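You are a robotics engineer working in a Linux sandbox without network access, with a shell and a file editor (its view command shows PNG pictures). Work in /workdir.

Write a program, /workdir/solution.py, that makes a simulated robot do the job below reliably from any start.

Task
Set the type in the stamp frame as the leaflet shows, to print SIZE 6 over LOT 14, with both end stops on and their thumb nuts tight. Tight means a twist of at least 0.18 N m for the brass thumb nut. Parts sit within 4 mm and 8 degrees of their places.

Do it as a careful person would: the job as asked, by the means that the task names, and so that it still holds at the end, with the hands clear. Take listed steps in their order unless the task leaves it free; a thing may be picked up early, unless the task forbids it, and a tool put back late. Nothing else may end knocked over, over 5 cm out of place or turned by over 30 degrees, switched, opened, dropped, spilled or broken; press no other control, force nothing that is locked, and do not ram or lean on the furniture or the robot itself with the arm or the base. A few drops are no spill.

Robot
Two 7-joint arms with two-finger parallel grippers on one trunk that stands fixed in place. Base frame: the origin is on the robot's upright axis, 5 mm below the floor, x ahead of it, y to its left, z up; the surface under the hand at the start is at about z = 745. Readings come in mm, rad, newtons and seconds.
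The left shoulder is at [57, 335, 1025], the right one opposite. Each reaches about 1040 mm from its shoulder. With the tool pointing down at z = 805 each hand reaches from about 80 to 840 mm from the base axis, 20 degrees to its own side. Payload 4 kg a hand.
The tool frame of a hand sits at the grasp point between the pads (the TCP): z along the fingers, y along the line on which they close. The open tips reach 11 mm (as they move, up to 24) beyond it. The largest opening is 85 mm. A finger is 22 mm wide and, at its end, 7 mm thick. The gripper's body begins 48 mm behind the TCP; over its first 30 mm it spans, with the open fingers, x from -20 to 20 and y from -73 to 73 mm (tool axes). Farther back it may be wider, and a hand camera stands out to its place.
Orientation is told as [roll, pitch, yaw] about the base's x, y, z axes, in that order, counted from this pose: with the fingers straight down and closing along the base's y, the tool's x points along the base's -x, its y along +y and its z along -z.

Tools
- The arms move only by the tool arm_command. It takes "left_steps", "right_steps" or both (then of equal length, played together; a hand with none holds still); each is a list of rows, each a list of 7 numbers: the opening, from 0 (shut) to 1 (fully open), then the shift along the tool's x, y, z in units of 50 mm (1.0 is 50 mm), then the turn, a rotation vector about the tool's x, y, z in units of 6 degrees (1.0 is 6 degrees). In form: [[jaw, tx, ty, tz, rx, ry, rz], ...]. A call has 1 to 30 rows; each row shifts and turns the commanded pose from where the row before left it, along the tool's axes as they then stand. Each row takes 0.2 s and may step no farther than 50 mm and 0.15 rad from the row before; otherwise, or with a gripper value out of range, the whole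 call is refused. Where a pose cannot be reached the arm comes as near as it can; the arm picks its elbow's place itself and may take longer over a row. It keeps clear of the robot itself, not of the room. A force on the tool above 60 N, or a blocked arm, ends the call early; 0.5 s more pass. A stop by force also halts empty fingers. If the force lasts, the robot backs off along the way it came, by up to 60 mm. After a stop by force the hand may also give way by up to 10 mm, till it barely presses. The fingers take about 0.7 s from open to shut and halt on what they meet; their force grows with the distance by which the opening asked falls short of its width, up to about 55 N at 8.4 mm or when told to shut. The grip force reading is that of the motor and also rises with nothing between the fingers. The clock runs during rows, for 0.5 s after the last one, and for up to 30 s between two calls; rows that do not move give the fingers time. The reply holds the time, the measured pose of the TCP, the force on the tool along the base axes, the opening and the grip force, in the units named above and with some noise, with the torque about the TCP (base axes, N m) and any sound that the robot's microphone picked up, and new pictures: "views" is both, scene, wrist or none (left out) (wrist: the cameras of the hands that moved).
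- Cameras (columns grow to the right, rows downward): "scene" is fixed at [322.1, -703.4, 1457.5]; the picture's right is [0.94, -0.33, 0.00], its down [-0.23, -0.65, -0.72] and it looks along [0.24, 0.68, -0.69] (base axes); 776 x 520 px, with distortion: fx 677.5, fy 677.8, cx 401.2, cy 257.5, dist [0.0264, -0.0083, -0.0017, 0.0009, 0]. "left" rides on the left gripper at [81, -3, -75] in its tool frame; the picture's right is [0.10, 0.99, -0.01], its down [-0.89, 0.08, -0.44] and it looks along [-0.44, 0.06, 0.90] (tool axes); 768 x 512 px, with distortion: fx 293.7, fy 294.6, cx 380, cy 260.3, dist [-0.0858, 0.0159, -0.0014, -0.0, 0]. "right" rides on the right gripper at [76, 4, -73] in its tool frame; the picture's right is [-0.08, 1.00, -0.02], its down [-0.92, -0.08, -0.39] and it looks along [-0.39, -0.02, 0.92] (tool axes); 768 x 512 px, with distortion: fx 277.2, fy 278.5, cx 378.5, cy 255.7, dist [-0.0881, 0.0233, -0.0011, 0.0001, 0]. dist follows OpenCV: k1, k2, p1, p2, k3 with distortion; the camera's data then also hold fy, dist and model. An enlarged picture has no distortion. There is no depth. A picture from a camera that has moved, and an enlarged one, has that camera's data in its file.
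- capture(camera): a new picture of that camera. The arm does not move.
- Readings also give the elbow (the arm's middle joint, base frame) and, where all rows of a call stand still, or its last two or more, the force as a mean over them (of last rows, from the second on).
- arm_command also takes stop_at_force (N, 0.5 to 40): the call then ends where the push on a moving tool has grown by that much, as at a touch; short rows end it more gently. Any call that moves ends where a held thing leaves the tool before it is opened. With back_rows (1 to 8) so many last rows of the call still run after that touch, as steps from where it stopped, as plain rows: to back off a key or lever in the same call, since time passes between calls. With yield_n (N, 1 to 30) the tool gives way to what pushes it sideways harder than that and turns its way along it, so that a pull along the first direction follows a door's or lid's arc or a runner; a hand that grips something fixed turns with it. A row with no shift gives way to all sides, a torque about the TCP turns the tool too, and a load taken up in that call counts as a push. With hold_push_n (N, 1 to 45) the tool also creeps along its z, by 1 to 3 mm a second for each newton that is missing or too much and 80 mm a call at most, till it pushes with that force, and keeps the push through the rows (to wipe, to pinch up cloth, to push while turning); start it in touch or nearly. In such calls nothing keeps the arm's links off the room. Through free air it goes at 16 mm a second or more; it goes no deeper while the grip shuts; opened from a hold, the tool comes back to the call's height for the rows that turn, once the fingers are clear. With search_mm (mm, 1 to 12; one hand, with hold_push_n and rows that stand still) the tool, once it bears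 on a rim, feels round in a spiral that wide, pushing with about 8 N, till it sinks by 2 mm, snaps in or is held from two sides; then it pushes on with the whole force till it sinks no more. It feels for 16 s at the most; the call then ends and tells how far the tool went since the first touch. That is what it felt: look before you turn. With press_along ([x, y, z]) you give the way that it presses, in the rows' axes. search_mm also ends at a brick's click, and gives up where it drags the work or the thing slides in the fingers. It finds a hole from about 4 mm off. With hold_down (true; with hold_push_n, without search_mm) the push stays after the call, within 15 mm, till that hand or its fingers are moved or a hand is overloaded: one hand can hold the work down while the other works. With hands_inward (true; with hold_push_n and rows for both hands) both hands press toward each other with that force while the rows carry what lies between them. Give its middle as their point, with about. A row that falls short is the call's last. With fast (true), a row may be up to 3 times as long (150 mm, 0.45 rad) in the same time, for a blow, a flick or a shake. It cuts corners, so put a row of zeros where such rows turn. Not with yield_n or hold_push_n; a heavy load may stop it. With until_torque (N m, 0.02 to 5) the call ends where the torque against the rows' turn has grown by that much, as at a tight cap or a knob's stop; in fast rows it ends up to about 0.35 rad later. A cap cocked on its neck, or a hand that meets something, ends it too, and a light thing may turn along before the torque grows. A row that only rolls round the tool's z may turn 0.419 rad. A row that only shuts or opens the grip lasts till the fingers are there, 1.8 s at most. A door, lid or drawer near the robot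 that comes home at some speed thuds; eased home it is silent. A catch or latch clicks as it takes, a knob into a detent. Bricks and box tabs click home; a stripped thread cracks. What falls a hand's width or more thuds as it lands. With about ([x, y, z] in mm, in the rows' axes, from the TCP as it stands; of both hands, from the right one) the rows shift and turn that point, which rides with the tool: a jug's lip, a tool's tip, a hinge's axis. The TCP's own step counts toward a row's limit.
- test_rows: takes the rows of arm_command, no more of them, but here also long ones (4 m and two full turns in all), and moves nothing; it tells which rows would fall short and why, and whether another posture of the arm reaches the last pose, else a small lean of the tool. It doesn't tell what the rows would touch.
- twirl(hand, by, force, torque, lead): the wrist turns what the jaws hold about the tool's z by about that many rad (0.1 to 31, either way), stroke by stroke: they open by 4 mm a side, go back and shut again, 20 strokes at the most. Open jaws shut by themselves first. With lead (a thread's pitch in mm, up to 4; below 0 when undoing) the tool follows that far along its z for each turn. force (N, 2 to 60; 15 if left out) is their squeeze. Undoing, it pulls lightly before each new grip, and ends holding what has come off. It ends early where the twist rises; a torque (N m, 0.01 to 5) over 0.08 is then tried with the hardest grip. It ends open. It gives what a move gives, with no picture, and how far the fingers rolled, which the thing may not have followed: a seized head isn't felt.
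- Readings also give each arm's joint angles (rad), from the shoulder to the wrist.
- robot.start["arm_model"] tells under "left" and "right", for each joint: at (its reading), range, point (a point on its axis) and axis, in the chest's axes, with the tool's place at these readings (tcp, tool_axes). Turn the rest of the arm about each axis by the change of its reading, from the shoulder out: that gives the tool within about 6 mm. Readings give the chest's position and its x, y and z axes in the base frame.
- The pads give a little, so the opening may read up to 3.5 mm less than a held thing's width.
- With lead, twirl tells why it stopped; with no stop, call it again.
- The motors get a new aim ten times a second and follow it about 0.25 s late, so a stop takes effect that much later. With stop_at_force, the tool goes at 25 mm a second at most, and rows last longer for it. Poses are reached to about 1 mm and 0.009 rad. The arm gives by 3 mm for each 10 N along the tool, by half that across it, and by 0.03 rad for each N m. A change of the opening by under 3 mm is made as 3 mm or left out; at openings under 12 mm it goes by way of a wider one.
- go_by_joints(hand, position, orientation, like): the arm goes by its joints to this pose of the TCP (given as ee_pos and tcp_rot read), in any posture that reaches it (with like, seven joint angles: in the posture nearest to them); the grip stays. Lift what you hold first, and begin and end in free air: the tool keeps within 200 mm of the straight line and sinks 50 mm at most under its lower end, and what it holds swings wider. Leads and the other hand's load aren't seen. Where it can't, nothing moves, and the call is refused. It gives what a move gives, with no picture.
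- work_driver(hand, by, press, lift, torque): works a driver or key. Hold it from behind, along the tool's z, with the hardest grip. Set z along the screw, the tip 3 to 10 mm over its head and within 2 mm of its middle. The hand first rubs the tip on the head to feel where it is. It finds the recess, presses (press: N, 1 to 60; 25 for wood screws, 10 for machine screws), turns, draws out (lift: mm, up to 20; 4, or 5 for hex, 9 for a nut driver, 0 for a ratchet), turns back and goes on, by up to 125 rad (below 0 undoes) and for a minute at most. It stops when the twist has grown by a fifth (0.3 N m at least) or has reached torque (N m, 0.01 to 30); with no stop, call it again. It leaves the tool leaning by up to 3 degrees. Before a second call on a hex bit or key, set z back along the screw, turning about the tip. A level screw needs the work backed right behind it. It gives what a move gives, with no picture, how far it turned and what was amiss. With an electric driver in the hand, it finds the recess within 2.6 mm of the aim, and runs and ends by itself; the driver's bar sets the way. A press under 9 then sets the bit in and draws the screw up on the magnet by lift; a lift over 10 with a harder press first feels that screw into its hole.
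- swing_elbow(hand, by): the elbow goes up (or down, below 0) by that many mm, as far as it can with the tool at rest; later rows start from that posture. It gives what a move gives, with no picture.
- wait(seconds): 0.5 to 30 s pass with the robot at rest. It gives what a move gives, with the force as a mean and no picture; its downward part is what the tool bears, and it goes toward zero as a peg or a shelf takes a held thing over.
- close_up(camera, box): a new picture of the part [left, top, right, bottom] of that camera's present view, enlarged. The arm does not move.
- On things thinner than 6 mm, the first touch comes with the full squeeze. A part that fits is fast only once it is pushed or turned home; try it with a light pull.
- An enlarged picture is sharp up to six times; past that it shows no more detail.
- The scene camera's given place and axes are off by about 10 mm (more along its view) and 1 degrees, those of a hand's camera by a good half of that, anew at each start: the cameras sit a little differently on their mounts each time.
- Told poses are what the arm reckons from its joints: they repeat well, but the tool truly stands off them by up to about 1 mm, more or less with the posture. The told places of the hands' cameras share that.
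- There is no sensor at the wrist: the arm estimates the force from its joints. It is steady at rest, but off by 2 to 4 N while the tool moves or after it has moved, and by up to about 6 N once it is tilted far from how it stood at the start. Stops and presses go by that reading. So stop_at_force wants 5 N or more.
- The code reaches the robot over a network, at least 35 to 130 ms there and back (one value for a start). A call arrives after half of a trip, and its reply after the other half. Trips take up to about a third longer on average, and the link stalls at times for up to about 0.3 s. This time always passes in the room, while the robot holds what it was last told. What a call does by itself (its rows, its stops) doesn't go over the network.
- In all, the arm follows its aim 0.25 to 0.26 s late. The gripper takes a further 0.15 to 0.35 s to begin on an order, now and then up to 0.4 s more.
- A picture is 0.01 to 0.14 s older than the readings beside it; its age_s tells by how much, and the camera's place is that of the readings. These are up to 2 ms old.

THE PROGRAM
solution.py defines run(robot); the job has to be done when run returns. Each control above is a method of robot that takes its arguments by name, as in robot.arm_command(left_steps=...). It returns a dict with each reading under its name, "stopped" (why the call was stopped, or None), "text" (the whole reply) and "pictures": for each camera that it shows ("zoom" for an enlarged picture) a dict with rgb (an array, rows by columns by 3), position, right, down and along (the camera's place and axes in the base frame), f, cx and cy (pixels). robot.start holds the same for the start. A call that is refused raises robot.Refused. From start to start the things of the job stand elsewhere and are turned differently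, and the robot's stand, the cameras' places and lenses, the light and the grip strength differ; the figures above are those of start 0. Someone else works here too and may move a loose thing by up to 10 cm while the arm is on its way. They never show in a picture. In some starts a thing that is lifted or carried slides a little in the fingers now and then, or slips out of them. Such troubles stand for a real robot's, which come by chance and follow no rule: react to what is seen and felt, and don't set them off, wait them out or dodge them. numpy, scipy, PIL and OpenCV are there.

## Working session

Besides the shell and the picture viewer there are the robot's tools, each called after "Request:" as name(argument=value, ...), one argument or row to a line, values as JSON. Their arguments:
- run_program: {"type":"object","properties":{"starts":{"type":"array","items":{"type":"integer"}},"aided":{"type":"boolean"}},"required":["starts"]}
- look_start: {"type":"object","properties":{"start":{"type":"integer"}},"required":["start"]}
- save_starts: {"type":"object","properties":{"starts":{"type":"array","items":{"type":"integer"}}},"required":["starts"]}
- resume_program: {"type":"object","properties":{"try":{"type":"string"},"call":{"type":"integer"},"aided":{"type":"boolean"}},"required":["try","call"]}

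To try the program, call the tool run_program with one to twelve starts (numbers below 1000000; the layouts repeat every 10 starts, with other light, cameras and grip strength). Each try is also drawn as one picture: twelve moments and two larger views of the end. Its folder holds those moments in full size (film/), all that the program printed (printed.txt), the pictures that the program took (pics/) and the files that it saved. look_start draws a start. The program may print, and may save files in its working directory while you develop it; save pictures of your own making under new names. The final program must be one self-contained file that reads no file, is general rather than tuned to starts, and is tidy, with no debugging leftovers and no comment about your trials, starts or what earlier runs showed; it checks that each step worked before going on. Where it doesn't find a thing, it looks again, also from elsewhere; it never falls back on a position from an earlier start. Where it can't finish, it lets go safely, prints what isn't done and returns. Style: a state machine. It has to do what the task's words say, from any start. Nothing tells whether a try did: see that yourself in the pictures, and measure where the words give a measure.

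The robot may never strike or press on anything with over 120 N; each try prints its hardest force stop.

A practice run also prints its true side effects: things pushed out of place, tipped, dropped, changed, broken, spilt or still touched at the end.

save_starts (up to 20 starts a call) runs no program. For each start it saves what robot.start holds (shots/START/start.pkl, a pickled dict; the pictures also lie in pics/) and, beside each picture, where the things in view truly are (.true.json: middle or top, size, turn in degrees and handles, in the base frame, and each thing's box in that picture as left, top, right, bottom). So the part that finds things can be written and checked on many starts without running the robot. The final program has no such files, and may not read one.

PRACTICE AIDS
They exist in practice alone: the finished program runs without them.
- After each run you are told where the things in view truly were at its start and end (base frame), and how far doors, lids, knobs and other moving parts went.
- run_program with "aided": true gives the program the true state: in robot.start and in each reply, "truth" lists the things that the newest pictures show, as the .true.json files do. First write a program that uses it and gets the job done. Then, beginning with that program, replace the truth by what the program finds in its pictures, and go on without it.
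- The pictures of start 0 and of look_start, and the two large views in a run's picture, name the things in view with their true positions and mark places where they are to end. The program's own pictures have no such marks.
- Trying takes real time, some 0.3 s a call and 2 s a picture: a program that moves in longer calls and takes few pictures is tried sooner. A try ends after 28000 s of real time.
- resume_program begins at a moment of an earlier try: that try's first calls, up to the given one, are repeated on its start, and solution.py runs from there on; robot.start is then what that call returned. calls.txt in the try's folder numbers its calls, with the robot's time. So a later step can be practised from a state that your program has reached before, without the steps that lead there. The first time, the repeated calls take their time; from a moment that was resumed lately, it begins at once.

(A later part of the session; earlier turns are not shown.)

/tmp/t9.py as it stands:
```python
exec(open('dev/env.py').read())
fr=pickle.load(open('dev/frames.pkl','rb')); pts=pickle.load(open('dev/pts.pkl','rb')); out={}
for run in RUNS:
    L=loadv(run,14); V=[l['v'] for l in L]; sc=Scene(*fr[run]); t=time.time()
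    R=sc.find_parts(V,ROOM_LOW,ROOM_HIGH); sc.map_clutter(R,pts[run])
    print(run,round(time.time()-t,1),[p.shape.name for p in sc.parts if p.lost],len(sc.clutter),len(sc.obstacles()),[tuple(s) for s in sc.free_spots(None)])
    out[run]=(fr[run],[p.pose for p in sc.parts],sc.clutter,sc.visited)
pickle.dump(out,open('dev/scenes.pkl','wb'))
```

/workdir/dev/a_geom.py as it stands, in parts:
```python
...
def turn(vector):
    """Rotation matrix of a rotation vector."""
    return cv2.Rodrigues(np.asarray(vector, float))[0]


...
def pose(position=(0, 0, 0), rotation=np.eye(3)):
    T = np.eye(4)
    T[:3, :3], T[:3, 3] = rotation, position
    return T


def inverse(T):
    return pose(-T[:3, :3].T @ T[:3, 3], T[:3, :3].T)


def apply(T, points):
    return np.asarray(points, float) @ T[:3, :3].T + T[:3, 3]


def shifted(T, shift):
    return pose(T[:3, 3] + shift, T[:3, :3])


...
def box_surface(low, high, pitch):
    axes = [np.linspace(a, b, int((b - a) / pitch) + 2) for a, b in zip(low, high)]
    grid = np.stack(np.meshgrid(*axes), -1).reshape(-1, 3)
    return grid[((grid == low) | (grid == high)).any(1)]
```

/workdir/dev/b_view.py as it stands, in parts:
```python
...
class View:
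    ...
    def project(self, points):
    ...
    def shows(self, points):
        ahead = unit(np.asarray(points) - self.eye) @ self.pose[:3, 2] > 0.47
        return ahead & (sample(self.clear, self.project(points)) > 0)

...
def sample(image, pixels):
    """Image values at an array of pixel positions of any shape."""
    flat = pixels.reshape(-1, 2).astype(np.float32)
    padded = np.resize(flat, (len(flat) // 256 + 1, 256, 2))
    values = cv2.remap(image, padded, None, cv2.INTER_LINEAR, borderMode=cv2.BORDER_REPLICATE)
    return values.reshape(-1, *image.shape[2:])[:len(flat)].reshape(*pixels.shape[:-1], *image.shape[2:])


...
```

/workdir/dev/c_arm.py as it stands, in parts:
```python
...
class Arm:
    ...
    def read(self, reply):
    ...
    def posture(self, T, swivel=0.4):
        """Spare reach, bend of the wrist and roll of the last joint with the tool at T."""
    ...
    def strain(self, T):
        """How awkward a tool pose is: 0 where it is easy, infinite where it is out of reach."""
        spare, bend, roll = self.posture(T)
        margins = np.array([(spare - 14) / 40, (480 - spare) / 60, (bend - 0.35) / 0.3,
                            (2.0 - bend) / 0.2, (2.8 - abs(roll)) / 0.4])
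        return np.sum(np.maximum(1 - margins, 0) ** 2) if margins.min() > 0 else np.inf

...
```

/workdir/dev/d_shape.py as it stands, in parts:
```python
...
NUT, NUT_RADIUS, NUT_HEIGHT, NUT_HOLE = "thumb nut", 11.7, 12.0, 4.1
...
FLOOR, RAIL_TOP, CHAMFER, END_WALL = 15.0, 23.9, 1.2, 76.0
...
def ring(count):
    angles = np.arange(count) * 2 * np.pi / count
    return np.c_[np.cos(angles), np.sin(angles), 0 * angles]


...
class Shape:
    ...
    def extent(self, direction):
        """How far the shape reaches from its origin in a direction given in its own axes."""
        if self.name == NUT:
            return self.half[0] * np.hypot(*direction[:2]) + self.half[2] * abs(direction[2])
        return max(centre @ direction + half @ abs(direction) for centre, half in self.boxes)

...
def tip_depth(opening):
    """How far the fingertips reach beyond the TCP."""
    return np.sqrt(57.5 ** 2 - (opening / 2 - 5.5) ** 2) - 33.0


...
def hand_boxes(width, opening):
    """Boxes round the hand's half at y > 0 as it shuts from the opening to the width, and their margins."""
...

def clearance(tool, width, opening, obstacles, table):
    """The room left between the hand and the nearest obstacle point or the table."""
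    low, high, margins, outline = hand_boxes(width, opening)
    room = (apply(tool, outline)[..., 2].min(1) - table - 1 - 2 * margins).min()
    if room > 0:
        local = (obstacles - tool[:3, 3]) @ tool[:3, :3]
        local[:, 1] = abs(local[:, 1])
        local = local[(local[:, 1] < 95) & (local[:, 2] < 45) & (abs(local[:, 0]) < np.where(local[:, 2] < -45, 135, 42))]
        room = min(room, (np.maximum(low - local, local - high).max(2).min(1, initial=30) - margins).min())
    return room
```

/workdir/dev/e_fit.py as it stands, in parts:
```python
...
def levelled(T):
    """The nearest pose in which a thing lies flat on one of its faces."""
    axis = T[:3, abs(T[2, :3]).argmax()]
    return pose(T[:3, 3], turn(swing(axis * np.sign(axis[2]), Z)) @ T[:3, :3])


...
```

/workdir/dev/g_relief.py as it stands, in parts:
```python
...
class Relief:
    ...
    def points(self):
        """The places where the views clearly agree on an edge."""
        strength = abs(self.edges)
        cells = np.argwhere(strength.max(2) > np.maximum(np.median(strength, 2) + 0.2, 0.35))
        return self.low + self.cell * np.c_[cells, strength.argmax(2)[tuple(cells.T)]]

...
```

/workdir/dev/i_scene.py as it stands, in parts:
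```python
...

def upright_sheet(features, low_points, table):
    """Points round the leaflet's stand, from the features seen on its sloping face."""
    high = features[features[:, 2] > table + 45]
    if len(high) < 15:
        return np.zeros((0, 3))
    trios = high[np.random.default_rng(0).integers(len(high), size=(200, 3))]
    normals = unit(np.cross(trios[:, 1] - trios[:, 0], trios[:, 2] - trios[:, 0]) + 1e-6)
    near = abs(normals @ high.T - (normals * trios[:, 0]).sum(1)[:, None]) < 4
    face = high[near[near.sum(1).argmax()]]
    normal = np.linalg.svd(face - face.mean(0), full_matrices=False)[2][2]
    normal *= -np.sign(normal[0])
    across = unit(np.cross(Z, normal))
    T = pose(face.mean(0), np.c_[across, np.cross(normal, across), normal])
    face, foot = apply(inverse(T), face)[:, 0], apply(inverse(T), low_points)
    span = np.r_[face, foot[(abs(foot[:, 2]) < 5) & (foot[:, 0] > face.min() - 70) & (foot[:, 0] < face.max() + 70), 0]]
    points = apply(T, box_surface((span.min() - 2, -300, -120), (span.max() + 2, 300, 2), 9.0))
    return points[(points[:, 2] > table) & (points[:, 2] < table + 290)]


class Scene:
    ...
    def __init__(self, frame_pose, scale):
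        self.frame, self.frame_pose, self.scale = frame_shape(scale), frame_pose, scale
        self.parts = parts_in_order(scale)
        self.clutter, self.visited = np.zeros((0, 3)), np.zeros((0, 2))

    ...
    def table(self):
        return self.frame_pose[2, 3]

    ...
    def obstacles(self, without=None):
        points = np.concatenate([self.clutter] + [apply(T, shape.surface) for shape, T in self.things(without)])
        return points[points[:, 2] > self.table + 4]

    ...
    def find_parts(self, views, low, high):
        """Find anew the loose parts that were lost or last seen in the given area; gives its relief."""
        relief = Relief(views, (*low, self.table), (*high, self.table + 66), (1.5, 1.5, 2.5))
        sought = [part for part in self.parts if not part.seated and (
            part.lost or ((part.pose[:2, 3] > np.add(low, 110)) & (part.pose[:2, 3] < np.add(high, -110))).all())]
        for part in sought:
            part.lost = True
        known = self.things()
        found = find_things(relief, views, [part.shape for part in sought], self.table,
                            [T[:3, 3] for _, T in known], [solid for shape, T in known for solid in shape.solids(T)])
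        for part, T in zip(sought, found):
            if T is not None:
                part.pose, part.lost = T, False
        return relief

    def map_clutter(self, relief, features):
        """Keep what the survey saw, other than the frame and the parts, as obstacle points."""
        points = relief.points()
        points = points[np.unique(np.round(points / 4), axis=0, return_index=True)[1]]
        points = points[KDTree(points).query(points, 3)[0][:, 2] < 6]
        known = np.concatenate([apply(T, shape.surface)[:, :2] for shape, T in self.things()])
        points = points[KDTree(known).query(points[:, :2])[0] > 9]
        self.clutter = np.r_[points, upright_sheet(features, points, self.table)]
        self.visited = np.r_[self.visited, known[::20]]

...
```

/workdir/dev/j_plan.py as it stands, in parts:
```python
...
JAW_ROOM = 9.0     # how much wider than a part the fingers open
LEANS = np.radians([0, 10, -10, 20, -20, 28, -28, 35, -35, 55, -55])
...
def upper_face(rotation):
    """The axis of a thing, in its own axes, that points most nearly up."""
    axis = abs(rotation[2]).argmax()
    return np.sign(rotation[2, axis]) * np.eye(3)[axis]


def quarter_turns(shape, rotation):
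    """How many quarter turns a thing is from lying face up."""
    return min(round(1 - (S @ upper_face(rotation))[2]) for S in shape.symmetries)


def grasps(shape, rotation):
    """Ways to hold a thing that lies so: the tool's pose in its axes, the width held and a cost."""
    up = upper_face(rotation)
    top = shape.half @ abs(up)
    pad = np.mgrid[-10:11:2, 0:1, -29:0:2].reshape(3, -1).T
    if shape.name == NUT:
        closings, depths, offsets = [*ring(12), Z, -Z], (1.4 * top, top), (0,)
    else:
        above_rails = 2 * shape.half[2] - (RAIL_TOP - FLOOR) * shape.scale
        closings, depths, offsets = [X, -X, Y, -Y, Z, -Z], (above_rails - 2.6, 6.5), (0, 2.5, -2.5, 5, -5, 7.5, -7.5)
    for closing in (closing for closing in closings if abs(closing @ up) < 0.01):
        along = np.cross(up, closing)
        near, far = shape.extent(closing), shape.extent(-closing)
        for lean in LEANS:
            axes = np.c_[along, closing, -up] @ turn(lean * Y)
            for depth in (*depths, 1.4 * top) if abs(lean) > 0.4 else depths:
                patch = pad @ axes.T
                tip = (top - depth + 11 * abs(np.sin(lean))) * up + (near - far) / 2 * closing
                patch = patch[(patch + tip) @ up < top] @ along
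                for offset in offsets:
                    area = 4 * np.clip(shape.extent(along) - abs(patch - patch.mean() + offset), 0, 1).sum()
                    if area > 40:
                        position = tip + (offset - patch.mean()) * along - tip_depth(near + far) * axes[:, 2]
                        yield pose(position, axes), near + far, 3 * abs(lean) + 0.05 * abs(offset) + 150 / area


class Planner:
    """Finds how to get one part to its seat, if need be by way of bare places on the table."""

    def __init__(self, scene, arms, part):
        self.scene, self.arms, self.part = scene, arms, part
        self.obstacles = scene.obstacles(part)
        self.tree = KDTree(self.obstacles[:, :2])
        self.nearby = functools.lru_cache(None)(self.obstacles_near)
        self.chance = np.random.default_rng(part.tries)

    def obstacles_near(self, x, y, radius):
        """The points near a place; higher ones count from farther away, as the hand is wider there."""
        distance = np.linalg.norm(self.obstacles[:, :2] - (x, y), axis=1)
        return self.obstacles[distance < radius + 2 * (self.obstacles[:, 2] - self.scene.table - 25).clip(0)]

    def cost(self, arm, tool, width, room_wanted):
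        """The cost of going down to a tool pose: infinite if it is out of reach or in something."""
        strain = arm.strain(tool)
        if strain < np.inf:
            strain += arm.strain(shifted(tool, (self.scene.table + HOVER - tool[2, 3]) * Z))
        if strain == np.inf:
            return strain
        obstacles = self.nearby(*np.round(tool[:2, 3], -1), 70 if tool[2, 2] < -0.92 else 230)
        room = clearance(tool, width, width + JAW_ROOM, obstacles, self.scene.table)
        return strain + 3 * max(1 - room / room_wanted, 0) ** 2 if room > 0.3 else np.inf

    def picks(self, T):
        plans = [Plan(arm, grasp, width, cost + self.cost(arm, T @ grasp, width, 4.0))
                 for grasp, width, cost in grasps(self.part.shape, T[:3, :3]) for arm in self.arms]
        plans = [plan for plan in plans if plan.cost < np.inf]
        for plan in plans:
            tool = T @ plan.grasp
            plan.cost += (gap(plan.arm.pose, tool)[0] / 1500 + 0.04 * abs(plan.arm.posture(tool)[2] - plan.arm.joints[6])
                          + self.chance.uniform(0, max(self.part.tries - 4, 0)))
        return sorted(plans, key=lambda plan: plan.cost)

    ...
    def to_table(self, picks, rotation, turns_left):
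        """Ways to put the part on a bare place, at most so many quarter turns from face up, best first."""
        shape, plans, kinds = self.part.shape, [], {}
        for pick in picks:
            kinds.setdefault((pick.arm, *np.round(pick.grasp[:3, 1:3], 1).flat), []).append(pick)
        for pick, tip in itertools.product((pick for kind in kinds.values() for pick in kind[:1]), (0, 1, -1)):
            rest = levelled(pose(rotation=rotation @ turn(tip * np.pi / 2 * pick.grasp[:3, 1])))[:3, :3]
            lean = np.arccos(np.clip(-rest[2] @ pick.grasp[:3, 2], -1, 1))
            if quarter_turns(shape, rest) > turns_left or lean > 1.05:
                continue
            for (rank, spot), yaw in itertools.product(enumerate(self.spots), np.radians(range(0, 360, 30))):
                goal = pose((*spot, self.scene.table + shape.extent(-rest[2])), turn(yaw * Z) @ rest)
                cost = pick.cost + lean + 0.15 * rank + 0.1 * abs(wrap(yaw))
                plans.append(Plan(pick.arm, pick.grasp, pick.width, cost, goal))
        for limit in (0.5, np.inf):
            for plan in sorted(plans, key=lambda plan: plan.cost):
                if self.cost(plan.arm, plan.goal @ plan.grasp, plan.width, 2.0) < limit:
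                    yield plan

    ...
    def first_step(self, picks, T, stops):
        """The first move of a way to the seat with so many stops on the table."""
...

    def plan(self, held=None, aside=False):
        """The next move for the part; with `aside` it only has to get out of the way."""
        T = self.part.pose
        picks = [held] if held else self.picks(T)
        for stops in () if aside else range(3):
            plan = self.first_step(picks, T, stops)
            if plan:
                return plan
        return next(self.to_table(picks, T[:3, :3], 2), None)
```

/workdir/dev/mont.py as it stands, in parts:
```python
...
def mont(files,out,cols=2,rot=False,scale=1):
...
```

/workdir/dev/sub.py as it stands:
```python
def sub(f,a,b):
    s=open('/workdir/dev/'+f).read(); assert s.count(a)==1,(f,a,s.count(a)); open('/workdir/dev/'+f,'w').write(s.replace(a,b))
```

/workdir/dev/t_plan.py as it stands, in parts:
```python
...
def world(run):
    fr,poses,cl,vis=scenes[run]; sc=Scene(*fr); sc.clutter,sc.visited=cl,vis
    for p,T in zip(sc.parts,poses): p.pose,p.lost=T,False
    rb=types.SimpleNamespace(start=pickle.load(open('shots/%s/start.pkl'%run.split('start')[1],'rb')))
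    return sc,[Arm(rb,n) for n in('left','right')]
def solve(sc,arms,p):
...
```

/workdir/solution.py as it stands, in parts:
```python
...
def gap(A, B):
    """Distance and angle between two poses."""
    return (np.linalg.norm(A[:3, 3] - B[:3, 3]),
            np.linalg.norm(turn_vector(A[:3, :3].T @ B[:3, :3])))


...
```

```bash
cd /workdir; cat > /tmp/t10.py <<'EOF'
__name__='x'
exec(open('dev/t_plan.py').read())
ims=[]
for run,names in (('004_start0','E'),('005_start2','4'),('005_start3',['L','narrow spacer','4']),('005_start4','6L'),('005_start5','1'),('005_start6','SLT'),('005_start8',['end stop']),('005_start9',['wide spacer','6']),('005_start16',['wide spacer'])):
    sc,arms=world(run)
    for n in names:
        p=[p for p in sc.parts if p.shape.name==n][0]; ob=sc.obstacles(p); best=[]
        for g,w,c in grasps(p.shape,p.pose[:3,:3]):
            for a in arms:
                tool=p.pose@g
                if a.strain(tool)+a.strain(shifted(tool,(sc.table+HOVER-tool[2,3])*Z))<np.inf: best.append((clearance(tool,w,w+9,ob,sc.table),tool,w,a))
        print(run,n,p.pose[:3,3].round(),'dist',min(np.linalg.norm(p.pose[:2,3]-a.shoulder[:2]) for a in arms).round(),len(best),end=' ')
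        if best:
            r,tool,w,a=max(best,key=lambda b:b[0]); low,high,m,_=hand_boxes(w,w+9); l=apply(inverse(tool),ob); l[:,1]=abs(l[:,1]); d=np.maximum(low-l,l-high).max(2)-m[:,None]; i,j=np.unravel_index(d.argmin(),d.shape)
            print('room %.1f lean %d box %d'%(r,np.degrees(np.arccos(-tool[2,2])),i),(ob[j]-(*p.pose[:2,3],sc.table)).round(),end='')
        print()
        im=np.zeros((300,300,3),np.uint8)
        for q in sorted(ob[np.linalg.norm(ob[:,:2]-p.pose[:2,3],axis=1)<110].tolist(),key=lambda q:q[2]):
            u=150-2*(np.array(q[:2])-p.pose[:2,3]); c=cv2.cvtColor(np.uint8([[[min((q[2]-sc.table)*2,150),255,255]]]),cv2.COLOR_HSV2BGR)[0,0].tolist()
            cv2.circle(im,(int(u[1]),int(u[0])),1,c,-1)
        for q in apply(p.pose,p.shape.surface):
            u=150-2*(q[:2]-p.pose[:2,3]); cv2.circle(im,(int(u[1]),int(u[0])),1,(255,255,255),-1)
        im[0]=im[:,0]=255; ims.append(im)
mont(ims,'v/m.png',5)
EOF
python /tmp/t10.py
```

```text
004_start0 E [799. 150. 756.] dist 764.0 184 room -9.1 lean 19 box 2 [-24. -21.  55.]
005_start2 4 [ 849. -215.  745.] dist 799.0 154 room -7.1 lean 55 box 3 [-37.  42.  55.]
005_start3 L [829. 363. 753.] dist 772.0 256 room -2.1 lean 27 box 0 [-16. -18.  33.]
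005_start3 narrow spacer [ 774. -179.  754.] dist 730.0 121 room -0.7 lean 54 box 0 [  7. -14.  26.]
005_start3 4 [ 824. -194.  754.] dist 776.0 196 room -8.2 lean 54 box 2 [-24.  45.  57.]
005_start4 6 [792.   2. 745.] dist 805.0 366 room -4.0 lean 20 box 2 [-17. -55.  60.]
005_start4 L [808. 216. 753.] dist 758.0 152 room -2.6 lean 54 box 0 [-2. 27. 35.]
005_start5 1 [819. 266. 749.] dist 764.0 266 room -1.0 lean 55 box 0 [-19.  -6.  42.]
005_start6 S [844. -97. 748.] dist 819.0 192 room -0.1 lean 44 box 2 [-30.  34.  58.]
005_start6 L [830. 381. 748.] dist 773.0 138 room -0.8 lean 10 box 2 [-24. -16.  58.]
005_start6 T [757. 422. 758.] dist 704.0 323 room -2.7 lean 0 box 2 [-32.  -4.  65.]
005_start8 end stop [ 856. -143.  749.] dist 818.0 135 room -0.9 lean 19 box 2 [-30.  23.  55.]
005_start9 wide spacer [817. 340. 745.] dist 759.0 42 room -1.7 lean 35 box 2 [-23.  -6.  58.]
005_start9 6 [ 838. -218.  741.] dist 789.0 152 room -0.5 lean 54 box 2 [-23.  -8.  58.]
005_start16 wide spacer [680. 418. 754.] dist 627.0 602 room 0.0 lean 19 box 2 [-1. 34. 62.]
```

View /workdir/v/m.png

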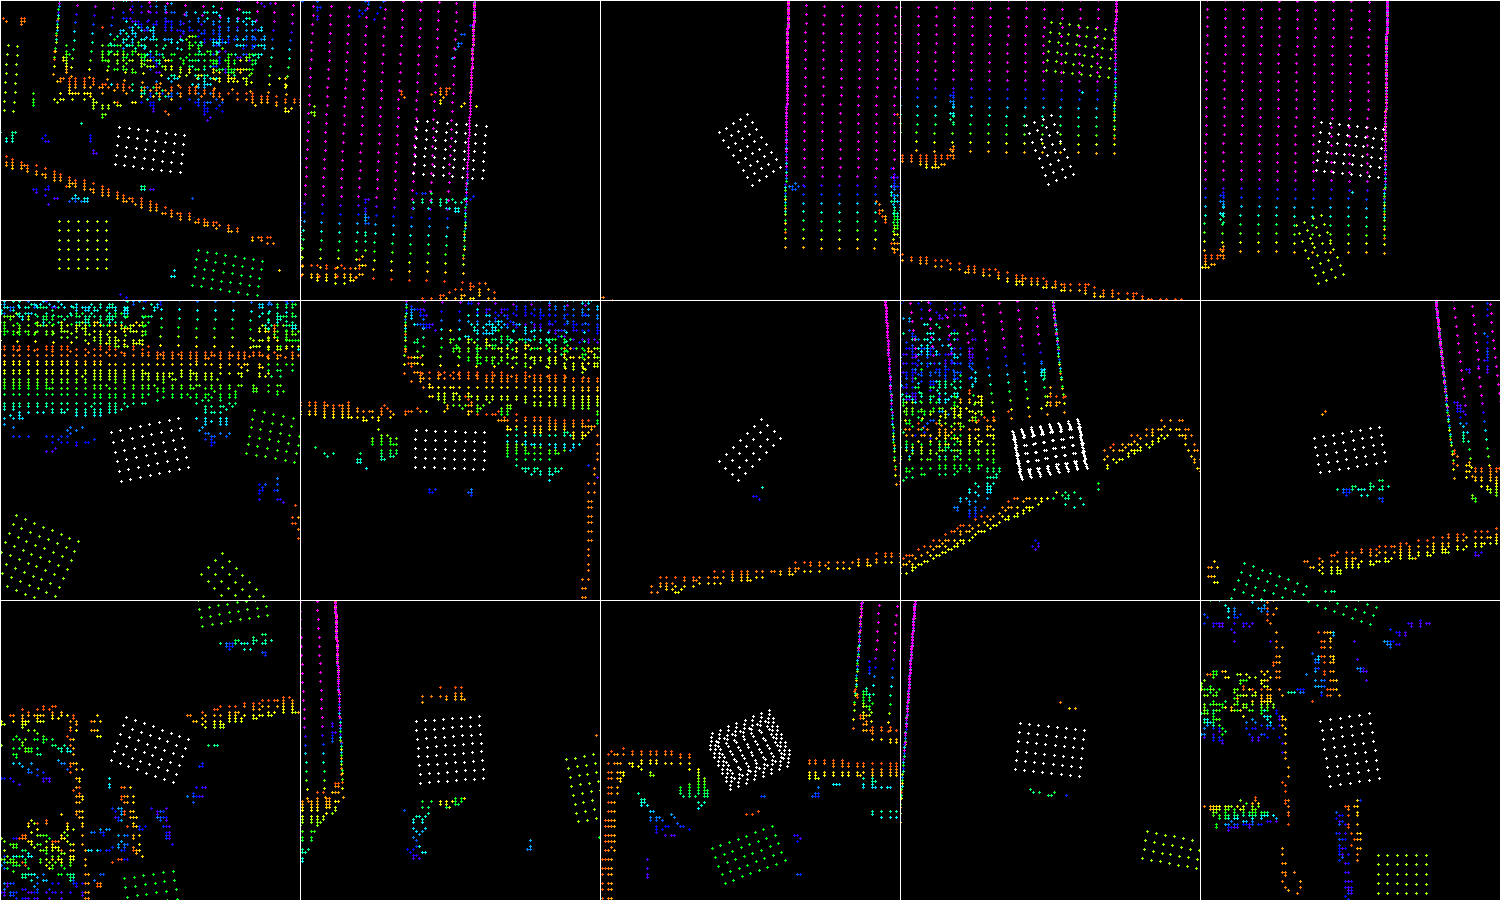

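```bash
cd /workdir; python - <<'EOF'
exec(open('/workdir/dev/sub.py').read())
s=open('/workdir/dev/i_scene.py').read()
a=s.index("    T = pose(face.mean(0)"); b=s.index("    return points[(points[:, 2] > table)")
s=s[:a]+'''    up = np.cross(normal, across)
    T = pose(face.mean(0) + up * (table - face[:, 2].mean()) / max(up[2], 0.3), np.c_[across, up, normal])
    band = apply(T, np.mgrid[-400:400:2, 15:90:5, 0:1][..., 0].T)
    steps = np.zeros(400)
    for view in views:
        if (view.eye - T[:3, 3]) @ normal > 50:
            slope = ndimage.gaussian_filter1d(sample(view.tone[..., 0], view.project(band)), 1.5, 1, 1)
            steps += (np.clip(slope, -0.1, 0.1) * ndimage.minimum_filter1d(view.shows(band), 9, 1)).sum(0)
    first, last = max(((i, j) for i in range(400) for j in range(i + 185, min(i + 235, 400))),
                      key=lambda sides: steps[sides[0]] - steps[sides[1]])
    points = apply(T, box_surface((2 * first - 402, 0, -120), (2 * last - 398, 300, 1), 9.0))
'''+s[b:]
s=s.replace("def upright_sheet(features, low_points, table):","def leaflet_points(features, views, table):")
s=s.replace('''        self.clutter, self.visited = np.zeros((0, 3)), np.zeros((0, 2))''','''        self.leaflet, self.clutter, self.visited = np.zeros((0, 3)), np.zeros((0, 3)), np.zeros((0, 2))''')
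s=s.replace("np.concatenate([self.clutter] + [apply","np.concatenate([self.leaflet] + [apply")
s=s.replace("def map_clutter(self, relief, features):","def map_clutter(self, relief):")
s=s.replace('''        points = points[KDTree(known).query(points[:, :2])[0] > 9]
        self.clutter = np.r_[points, upright_sheet(features, points, self.table)]
''','''        self.clutter = points[KDTree(known).query(points[:, :2])[0] > 4 + 0.3 * (points[:, 2] - self.table)]
''').replace("self.table + 66","self.table + 56")
open('/workdir/dev/i_scene.py','w').write(s)
sub('g_relief.py','''        cells = np.argwhere(strength.max(2) > np.maximum(np.median(strength, 2) + 0.2, 0.35))
''','''        best = strength.max(2)
        cells = np.argwhere((best > 0.35) & ((strength > best[..., None] - 0.15).sum(2) <= 5))
''')
s=open('/workdir/dev/d_shape.py').read()
s=s[:s.index("def clearance")]+'''def height_over(table, tool, width, opening):
    """The room between the hand and the table."""
    _, _, margins, outline = hand_boxes(width, opening)
    return (apply(tool, outline)[..., 2].min(1) - table - 1 - 2 * margins).min()


def clearances(points, tool, width, opening):
    """The room between the hand and each of the points that are near it."""
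    low, high, margins, _ = hand_boxes(width, opening)
    local = (points - tool[:3, 3]) @ tool[:3, :3]
    local[:, 1] = abs(local[:, 1])
    local = local[(local[:, 1] < 95) & (local[:, 2] < 45) & (abs(local[:, 0]) < np.where(local[:, 2] < -45, 135, 42))]
    return (np.maximum(low - local, local - high).max(2) - margins[:, None]).min(0)


'''
open('/workdir/dev/d_shape.py','w').write(s)
sub('j_plan.py',"        self.tree = KDTree(self.obstacles[:, :2])\n","")
sub('j_plan.py','''        distance = np.linalg.norm(self.obstacles[:, :2] - (x, y), axis=1)
        return self.obstacles[distance < radius + 2 * (self.obstacles[:, 2] - self.scene.table - 25).clip(0)]
''','''        return [points[np.hypot(*(points[:, :2] - (x, y)).T) < radius + (points[:, 2] - self.scene.table - 25).clip(0)]
                for points in (self.obstacles, self.scene.clutter)]
''')
sub('j_plan.py','''        obstacles = self.nearby(*np.round(tool[:2, 3], -1), 70 if tool[2, 2] < -0.92 else 230)
        room = clearance(tool, width, width + JAW_ROOM, obstacles, self.scene.table)
        return strain + 3 * max(1 - room / room_wanted, 0) ** 2 if room > 0.3 else np.inf
''','''        hand = tool, width, width + JAW_ROOM
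        obstacles, clutter = self.nearby(*np.round(tool[:2, 3], -1), 65 if tool[2, 2] < -0.92 else 200)
        room = height_over(self.scene.table, *hand)
        if room > 0.3:
            room = clearances(obstacles, *hand).min(initial=room)
        if room <= 0.3:
            return np.inf
        return strain + 3 * max(1 - room / room_wanted, 0) ** 2 + 0.3 * (clearances(clutter, *hand) < 0).sum()
''')
EOF
sed -i 's/sc.map_clutter(R,pts\[run\])/sc.map_clutter(R); sc.leaflet=leaflet_points(pts[run],V,sc.table)/; s/sc.clutter,sc.visited)/sc.clutter,sc.visited,sc.leaflet)/; s/\[tuple(s) for s in sc.free_spots(None)\]/np.ptp(sc.leaflet,axis=0)/' /tmp/t9.py
sed -i 's/fr,poses,cl,vis=/fr,poses,cl,vis,lf=/; s/sc.clutter,sc.visited=cl,vis/sc.clutter,sc.visited,sc.leaflet=cl,vis,lf/' dev/t_plan.py
export OMP_NUM_THREADS=1 OPENBLAS_NUM_THREADS=1; python /tmp/t9.py; python dev/t_plan.py
```

```text
004_start0 9.5 [] 8757 9904 [289.56 447.76 259.85]
005_start1 9.9 [] 9008 10878 [267.53 433.63 259.99]
005_start2 16.9 [] 9262 10947 [273.5  436.73 259.54]
005_start3 9.7 [] 5899 9577 [260.29 429.25 259.79]
005_start4 9.6 [] 10524 10904 [266.14 432.42 259.45]
005_start5 17.7 [] 9462 9337 [279.27 439.92 259.42]
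005_start6 16.8 [] 8344 9976 [297.   446.44 260.77]
005_start7 15.6 [] 9697 9400 [275.91 436.78 260.75]
005_start8 10.4 [] 9679 9691 [270.89 433.6  259.99]
005_start9 17.9 [] 8788 9677 [284.13 439.05 259.82]
005_start13 10.6 [] 4855 9429 [262.87 432.7  259.73]
005_start16 19.0 [] 9042 10035 [293.98 448.76 260.87]
005_start19 21.7 [] 7284 9750 [278.07 437.93 260.71]
start0 S:r0/1.1 I:r0/2.6 Z:l0/1.2 E:l20/3.9 wid:l28/3.2>(375,150,0,27)r0/1.4 6:r0/1.3 L:l10/2.0 O:r10/1.7 T:l10/1.9 nar:l28/5.4 1:l0/2.3 4:r0/1.1 end:r0/1.1 end:l10/1.9 thu:l10/1.8 thu:r0/1.1 8
start1 S:r28/3.3>(405,120,0,28)l0/1.1 I:l0/2.6 Z:r10/2.1 E:l0/1.7 wid:l0/1.3 6:l10/1.9 L:l0/1.2 O:l0/1.0 T:l18/1.2 nar:r0/2.3 1:l0/2.9 4:r10/2.6 end:l10/2.2 end:r0/1.0 thu:r5/1.4 thu:l0/1.1 8
start2 S:l20/2.4 I:r0/2.1 Z:r0/2.1 E:l0/1.5 wid:l0/1.2 6:l0/1.0 L:l0/1.0 O:r0/0.9 T:l10/1.8>(360,-30,0,10)l0/1.2 2s nar:r20/4.4 1:l0/1.7 4:NONE end:r0/1.2 end:r20/2.6 thu:r0/1.2 thu:r0/1.3 8
start3 S:l10/1.9 I:r10/4.5 Z:r0/2.0 E:l0/1.8 wid:l20/3.8 6:l0/1.3 L:l28/4.6 O:l0/1.2 T:l0/1.5 nar:r20/3.2>(390,135,0,19)r0/2.6 1:l10/3.3 4:r35/5.8>(390,135,0,35)r0/1.2 end:l0/1.2 end:l0/1.2 thu:l0/1.3 thu:l0/1.1 9
start4 S:r20/2.8 I:r0/2.1 Z:r0/1.1 E:l0/1.4 wid:l0/1.3 6:l28/3.5 L:l28/5.0 O:r0/0.8 T:l0/1.3 nar:l10/4.3 1:r0/1.7 4:r10/3.8 end:r20/3.2 end:l0/1.0 thu:l21/1.8 thu:r0/1.0 6
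start5 S:l0/1.9 I:l0/2.9 Z:l0/1.5 E:l0/1.6 wid:r0/1.5 6:l0/1.3 L:l28/6.5 O:r18/1.9 T:l0/1.5 nar:r0/2.7 1:l20/3.0>(420,-90,0,19)r0/2.2 4:r0/1.2 end:r0/1.2 end:l0/1.2 thu:r10/2.2 thu:l0/1.2 7
start6 S:r20/7.4>(480,-90,2,10)r0/0.9>(480,-90,2,0)r0/0.9>(480,-90,2,0)r0/0.9>(480,-90,2,0)r0/0.9>(480,-90,2,0) 14s I:r0/2.6 Z:r10/2.2 E:l0/1.5 wid:l0/1.4 6:r0/1.3 L:l28/3.5 O:l0/0.9 T:l10/2.2 nar:l0/2.5 1:l0/2.7 4:r0/1.2 end:l10/2.1>(480,-90,0,10)r0/1.2 2s end:l0/1.2 thu:l0/1.1 thu:r10/1.8 21
start7 S:l10/2.2 I:l10/5.5 Z:l0/1.5 E:r0/1.7 wid:l0/3.3 6:r0/1.3 L:l0/1.5 O:r10/2.3 T:l0/1.5 nar:r10/5.0 1:l0/2.2 4:r0/1.3 end:l0/1.3 end:l0/1.2 thu:l0/1.6 thu:l10/2.9 6
start8 S:l10/1.9 I:l20/5.3 Z:r10/3.1 E:l0/1.8 wid:l0/1.4 6:l0/1.5 L:l0/1.3 O:r0/1.1 T:l0/2.8 nar:r20/4.1>(435,105,0,20)l0/2.6 1:l28/5.6 4:r0/1.8 end:r28/4.4 end:l0/1.2 thu:l0/1.2 thu:r10/1.9 8
start9 S:r0/1.2 I:l0/2.8 Z:l0/1.7 E:l0/2.7 wid:l36/7.0>(345,180,0,54)r0/1.6 6:r20/3.0 L:l0/1.3 O:l0/1.0 T:l10/2.0 nar:r10/3.7 1:r0/2.3 4:r0/1.2 end:l0/1.5 end:r0/1.2 thu:r0/1.1 thu:l0/1.5 7
start16 S:r55/10.3>(375,15,1,35)r35/17.1>(480,-90,0,55)r0/1.1 5s I:r0/2.6 Z:r10/2.2 E:l0/1.5 wid:l0/1.4 6:r0/1.2 L:l28/3.6 O:l0/0.9 T:l0/2.4 nar:l0/2.5 1:l0/2.8 4:r0/1.2 end:l10/2.0 end:l0/1.2 thu:r0/1.2 thu:l0/1.8 11
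```

```bash
cd /workdir; cat > /tmp/t10.py <<'EOF'
__name__='x'
exec(open('dev/t_plan.py').read())
sc,arms=world('005_start2')
p=[p for p in sc.parts if p.shape.name=='4'][0]; ob=sc.obstacles(p); best=[]
for g,w,c in grasps(p.shape,p.pose[:3,:3]):
    for a in arms:
        tool=p.pose@g
        best.append((min(clearances(ob,tool,w,w+9).min(initial=30),height_over(sc.table,tool,w,w+9)),tool,w,a))
print(p.pose, sc.leaflet[sc.leaflet[:,2]<sc.table+10][:,:2].min(0))
seen=set()
for r,tool,w,a in sorted(best,key=lambda b:-b[0]):
    k=tuple(tool[:3,:3].round(1).flat)
    if a.name=='left' or k in seen or a.posture(tool)[0]<0: continue
    seen.add(k)
    low,high,m,_=hand_boxes(w,w+9); l=apply(inverse(tool),ob); l[:,1]=abs(l[:,1]); d=np.maximum(low-l,l-high).max(2)-m[:,None]; i,j=np.unravel_index(d.argmin(),d.shape)
    print('room %.1f w %.0f z'%(r,w),tool[:3,2],'x',tool[:3,0],'box',i,(ob[j]-(*p.pose[:2,3],sc.table)).round(),np.array(a.posture(tool)),np.array(a.posture(shifted(tool,70*Z))))
sc,arms=world('005_start6'); p=sc.parts[0]
for R in (turn(np.pi*X),turn(np.pi/2*X),turn(np.pi/2*Y)):
    p.pose=pose((480,-90,sc.table+p.shape.extent(-R[2])),R); P=Planner(sc,arms,p); pk=P.picks(p.pose)
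    print(len(pk),sorted({round(np.degrees(np.arcsin((p.pose@k.grasp)[2,0]))) for k in pk}),len(list(P.to_table(pk,R,quarter_turns(p.shape,R)-1))))
EOF
python /tmp/t10.py
```

```text
[[  -1.     -0.07    0.    848.7 ]
 [   0.07   -1.     -0.   -214.75]
 [   0.      0.      1.    745.06]
 [   0.      0.      0.      1.  ]] [ 783.51 -180.39]
room -11.2 w 34 z [ 0.82 -0.06 -0.57] x [ 0.57 -0.04  0.82] box 2 [-30.  39.  62.] [193.14   0.67  -2.29] [198.29   0.63  -2.13]
room -12.8 w 34 z [ 0.57 -0.04 -0.82] x [ 0.82 -0.06  0.57] box 2 [-25.  39.  69.] [116.12   0.54  -1.07] [111.69   0.63  -0.92]
room -12.8 w 34 z [ 0.57 -0.04 -0.82] x [-0.82  0.06 -0.57] box 2 [-25.  39.  69.] [116.12   0.54   2.07] [111.69   0.63   2.23]
room -13.1 w 34 z [ 0.47 -0.03 -0.88] x [ 0.88 -0.06  0.47] box 2 [-14.  38.  73.] [78.39  0.7  -0.71] [72.09  0.82 -0.62]
room -13.1 w 34 z [ 0.47 -0.03 -0.88] x [-0.88  0.06 -0.47] box 2 [-14.  38.  73.] [78.39  0.7   2.44] [72.09  0.82  2.52]
room -13.6 w 34 z [ 0.34 -0.03 -0.94] x [ 0.94 -0.07  0.34] box 2 [-14.  38.  73.] [40.33  0.96 -0.47] [32.62  1.09 -0.42]
room -13.6 w 34 z [ 0.34 -0.03 -0.94] x [-0.94  0.07 -0.34] box 2 [-14.  38.  73.] [40.33  0.96  2.67] [32.62  1.09  2.72]
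room -19.1 w 34 z [ 0.82 -0.06 -0.57] x [-0.57  0.04 -0.82] box 6 [-130.   18.   22.] [190.81   0.67   0.86] [195.93   0.62   1.02]
1079 [-35, -28, -20, -10, 0, 10, 20, 28, 35, 55] 36
1107 [-35, -28, -20, -10, 0, 10, 20, 28, 35, 55] 0
1079 [-35, -28, -20, -10, 0, 10, 20, 28, 35, 55] 0
```

```bash
cd /workdir; python - <<'EOF'
exec(open('/workdir/dev/sub.py').read())
s=open('/workdir/dev/j_plan.py').read()
a=s.index("        shape, plans, kinds = "); b=s.index("            for (rank, spot), yaw in")
s=s[:a]+'''        shape, plans, kinds = self.part.shape, [], set()
        for pick, tip in itertools.product(picks, (0, 1, -1)):
            kind = pick.arm, tip, *np.round(pick.grasp[:3, 1:3], 1).flat
            if kind in kinds:
                continue
            rest = levelled(pose(rotation=rotation @ turn(tip * np.pi / 2 * pick.grasp[:3, 1])))[:3, :3]
            tool = pose(shape.extent(-rest[2]) * Z, rest) @ pick.grasp
            if quarter_turns(shape, rest) > turns_left or height_over(0, tool, pick.width, pick.width + JAW_ROOM) < 1:
                continue
            kinds.add(kind)
            lean = np.arccos(min(-tool[2, 2], 1))
'''+s[b:]
a=s.index("def grasps("); b=s.index("class Planner")
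s=s[:a]+'''def grasps(shape, rotation, cants):
    """Ways to hold a thing that lies so: the tool's pose in its axes, the width held and a cost.

    The tool may lean about the line on which it closes, and be canted about the line across that.
    """
    up = upper_face(rotation)
    top = shape.half @ abs(up)
    pad = np.mgrid[-10:11:2, 0:1, -29:0:2].reshape(3, -1).T
    if shape.name == NUT:
        closings, depths, offsets = [*ring(12), Z, -Z], (1.4 * top, top), (0, 3, -3)
    else:
        above_rails = 2 * shape.half[2] - (RAIL_TOP - FLOOR) * shape.scale
        closings, depths, offsets = [X, -X, Y, -Y, Z, -Z], (above_rails - 2.6, 6.5), (0, 2.5, -2.5, 5, -5, 7.5, -7.5)
    for closing, lean, cant in itertools.product([c for c in closings if abs(c @ up) < 0.01], LEANS, cants):
        along = np.cross(up, closing)
        near, far = shape.extent(closing), shape.extent(-closing)
        width = near + far + 12 * abs(cant)
        axes = np.c_[along, closing, -up] @ turn(lean * Y) @ turn(cant * X)
        for depth in (*depths, 1.4 * top) if abs(lean) > 0.4 or cant else depths:
            tip = (top - depth + 11 * abs(np.sin(lean)) + width / 2 * abs(cant)) * up + (near - far) / 2 * closing
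            patch = pad @ axes.T
            patch = patch[(patch + tip) @ up < top - width / 2 * abs(cant)] @ along
            for offset in offsets if len(patch) else ():
                area = 4 * np.clip(shape.extent(along) - abs(patch - patch.mean() + offset), 0, 1).sum()
                if area > 40:
                    position = tip + (offset - patch.mean()) * along - tip_depth(width) * axes[:, 2]
                    yield pose(position, axes), width, 3 * abs(lean) + 12 * abs(cant) + 0.05 * abs(offset) + 150 / area


'''+s[b:]
s=s.replace("def picks(self, T):","def picks(self, T, cants=(0,)):").replace("grasps(self.part.shape, T[:3, :3])","grasps(self.part.shape, T[:3, :3], cants)")
s=s[:s.index("    def plan(self")]+'''    def plan(self, held=None, aside=False):
        """The next move for the part; with `aside` it only has to get out of the way."""
        T = self.part.pose
        picks, options = [held] if held else self.picks(T), []
        for stops in () if aside else range(3):
            plan = self.first_step(picks, T, stops)
            if plan:
                options.append((plan.cost + 2.5 * stops - 6 * quarter_turns(self.part.shape, T[:3, :3]), plan))
                if options[-1][0] < 5:
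                    return plan
        plan = next(self.to_table([held] if held else self.picks(T, (0, 0.25, -0.25)), T[:3, :3], 2), None)
        if plan and (aside or held or gap(plan.goal, T)[0] > 20 or not options):
            options.append((plan.cost + 3.5, plan))
        return min(options, key=lambda option: option[0])[1] if options else None


'''
open('/workdir/dev/j_plan.py','w').write(s)
EOF
cat > /tmp/t10.py <<'EOF'
__name__='x'
exec(open('dev/t_plan.py').read())
for run,i in (('005_start2',11),('005_start6',0),('005_start16',0),('005_start9',4),('005_start5',6)):
    sc,arms=world(run); print(run,solve(sc,arms,sc.parts[i]))
rng=np.random.default_rng(0)
for i in (0,1,4,7,10,12,14):
  for R in (turn(np.pi*X),turn(np.pi/2*X),turn(np.pi/2*Y)):
    sc,arms=world('005_start6'); p=sc.parts[i]; R=turn(Z*rng.uniform(0,6.28))@R
    p.pose=pose((700,50,sc.table+p.shape.extent(-R[2])),R); print(solve(sc,arms,p))
EOF
python /tmp/t10.py
```

```text
005_start2 4:r17/6.4>(360,-30,0,17)l0/0.9
005_start6 S:r38/10.0>(360,75,1,62)l28/4.2>(480,-90,0,62)l0/1.1 4s
005_start16 S:r35/9.9>(375,15,1,55)r28/6.5>(405,-60,0,62)r0/1.1 4s
005_start9 wid:l36/7.0>(345,180,0,54)r0/1.3 3s
005_start5 L:r20/2.9>(420,-90,0,20)r0/1.4 4s
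S:l28/4.8>(420,-150,1,62)l28/6.9>(480,-90,0,62)l0/1.1 4s
S:l10/1.7>(480,-90,1,10)r28/4.3>(390,-45,0,62)l0/1.1 4s
S:l10/1.7>(480,-90,1,10)l28/4.9>(480,-90,0,62)l0/1.1 4s
I:l28/3.7>(480,-90,1,61)l28/3.7>(480,-90,0,61)r0/1.8 4s
I:l28/3.9>(480,-90,0,62)r0/1.8 2s
I:l0/2.4>(480,-90,1,0)r28/6.5>(390,-45,0,62)l0/1.8 3s
wid:l10/1.8
wid:r35/6.1>(480,-90,0,55)r0/1.2 2s
wid:l28/4.3>(480,-90,0,62)r0/1.2 2s
O:r28/4.4>(390,-45,1,62)r35/4.1>(360,75,0,55)r0/1.0 4s
O:l28/3.9>(480,-90,0,62)r0/1.0 2s
O:l10/1.7>(480,-90,1,10)r28/4.5>(390,-45,0,62)r0/1.0 4s
1:l28/3.8>(480,-90,1,62)l28/3.7>(480,-90,0,62)r0/1.4 3s
1:r35/5.5>(360,75,0,55)l0/1.4 2s
1:r35/5.3>(480,-90,0,55)r0/1.4 2s
end:l0/2.1
end:l35/6.2>(360,75,0,55)l0/1.2 2s
end:r55/6.9>(480,-90,0,35)r0/1.2 2s
thu:l10/2.1
thu:l10/1.5>(480,-90,1,10)r0/0.7>(480,-90,1,0)r0/0.7>(480,-90,1,0)r0/0.7>(480,-90,1,0)r0/0.7>(480,-90,1,0) 22s
thu:l10/1.4>(480,-90,1,10)r0/0.7>(480,-90,1,0)r0/0.7>(480,-90,1,0)r0/0.7>(480,-90,1,0)r0/0.7>(480,-90,1,0) 22s
```

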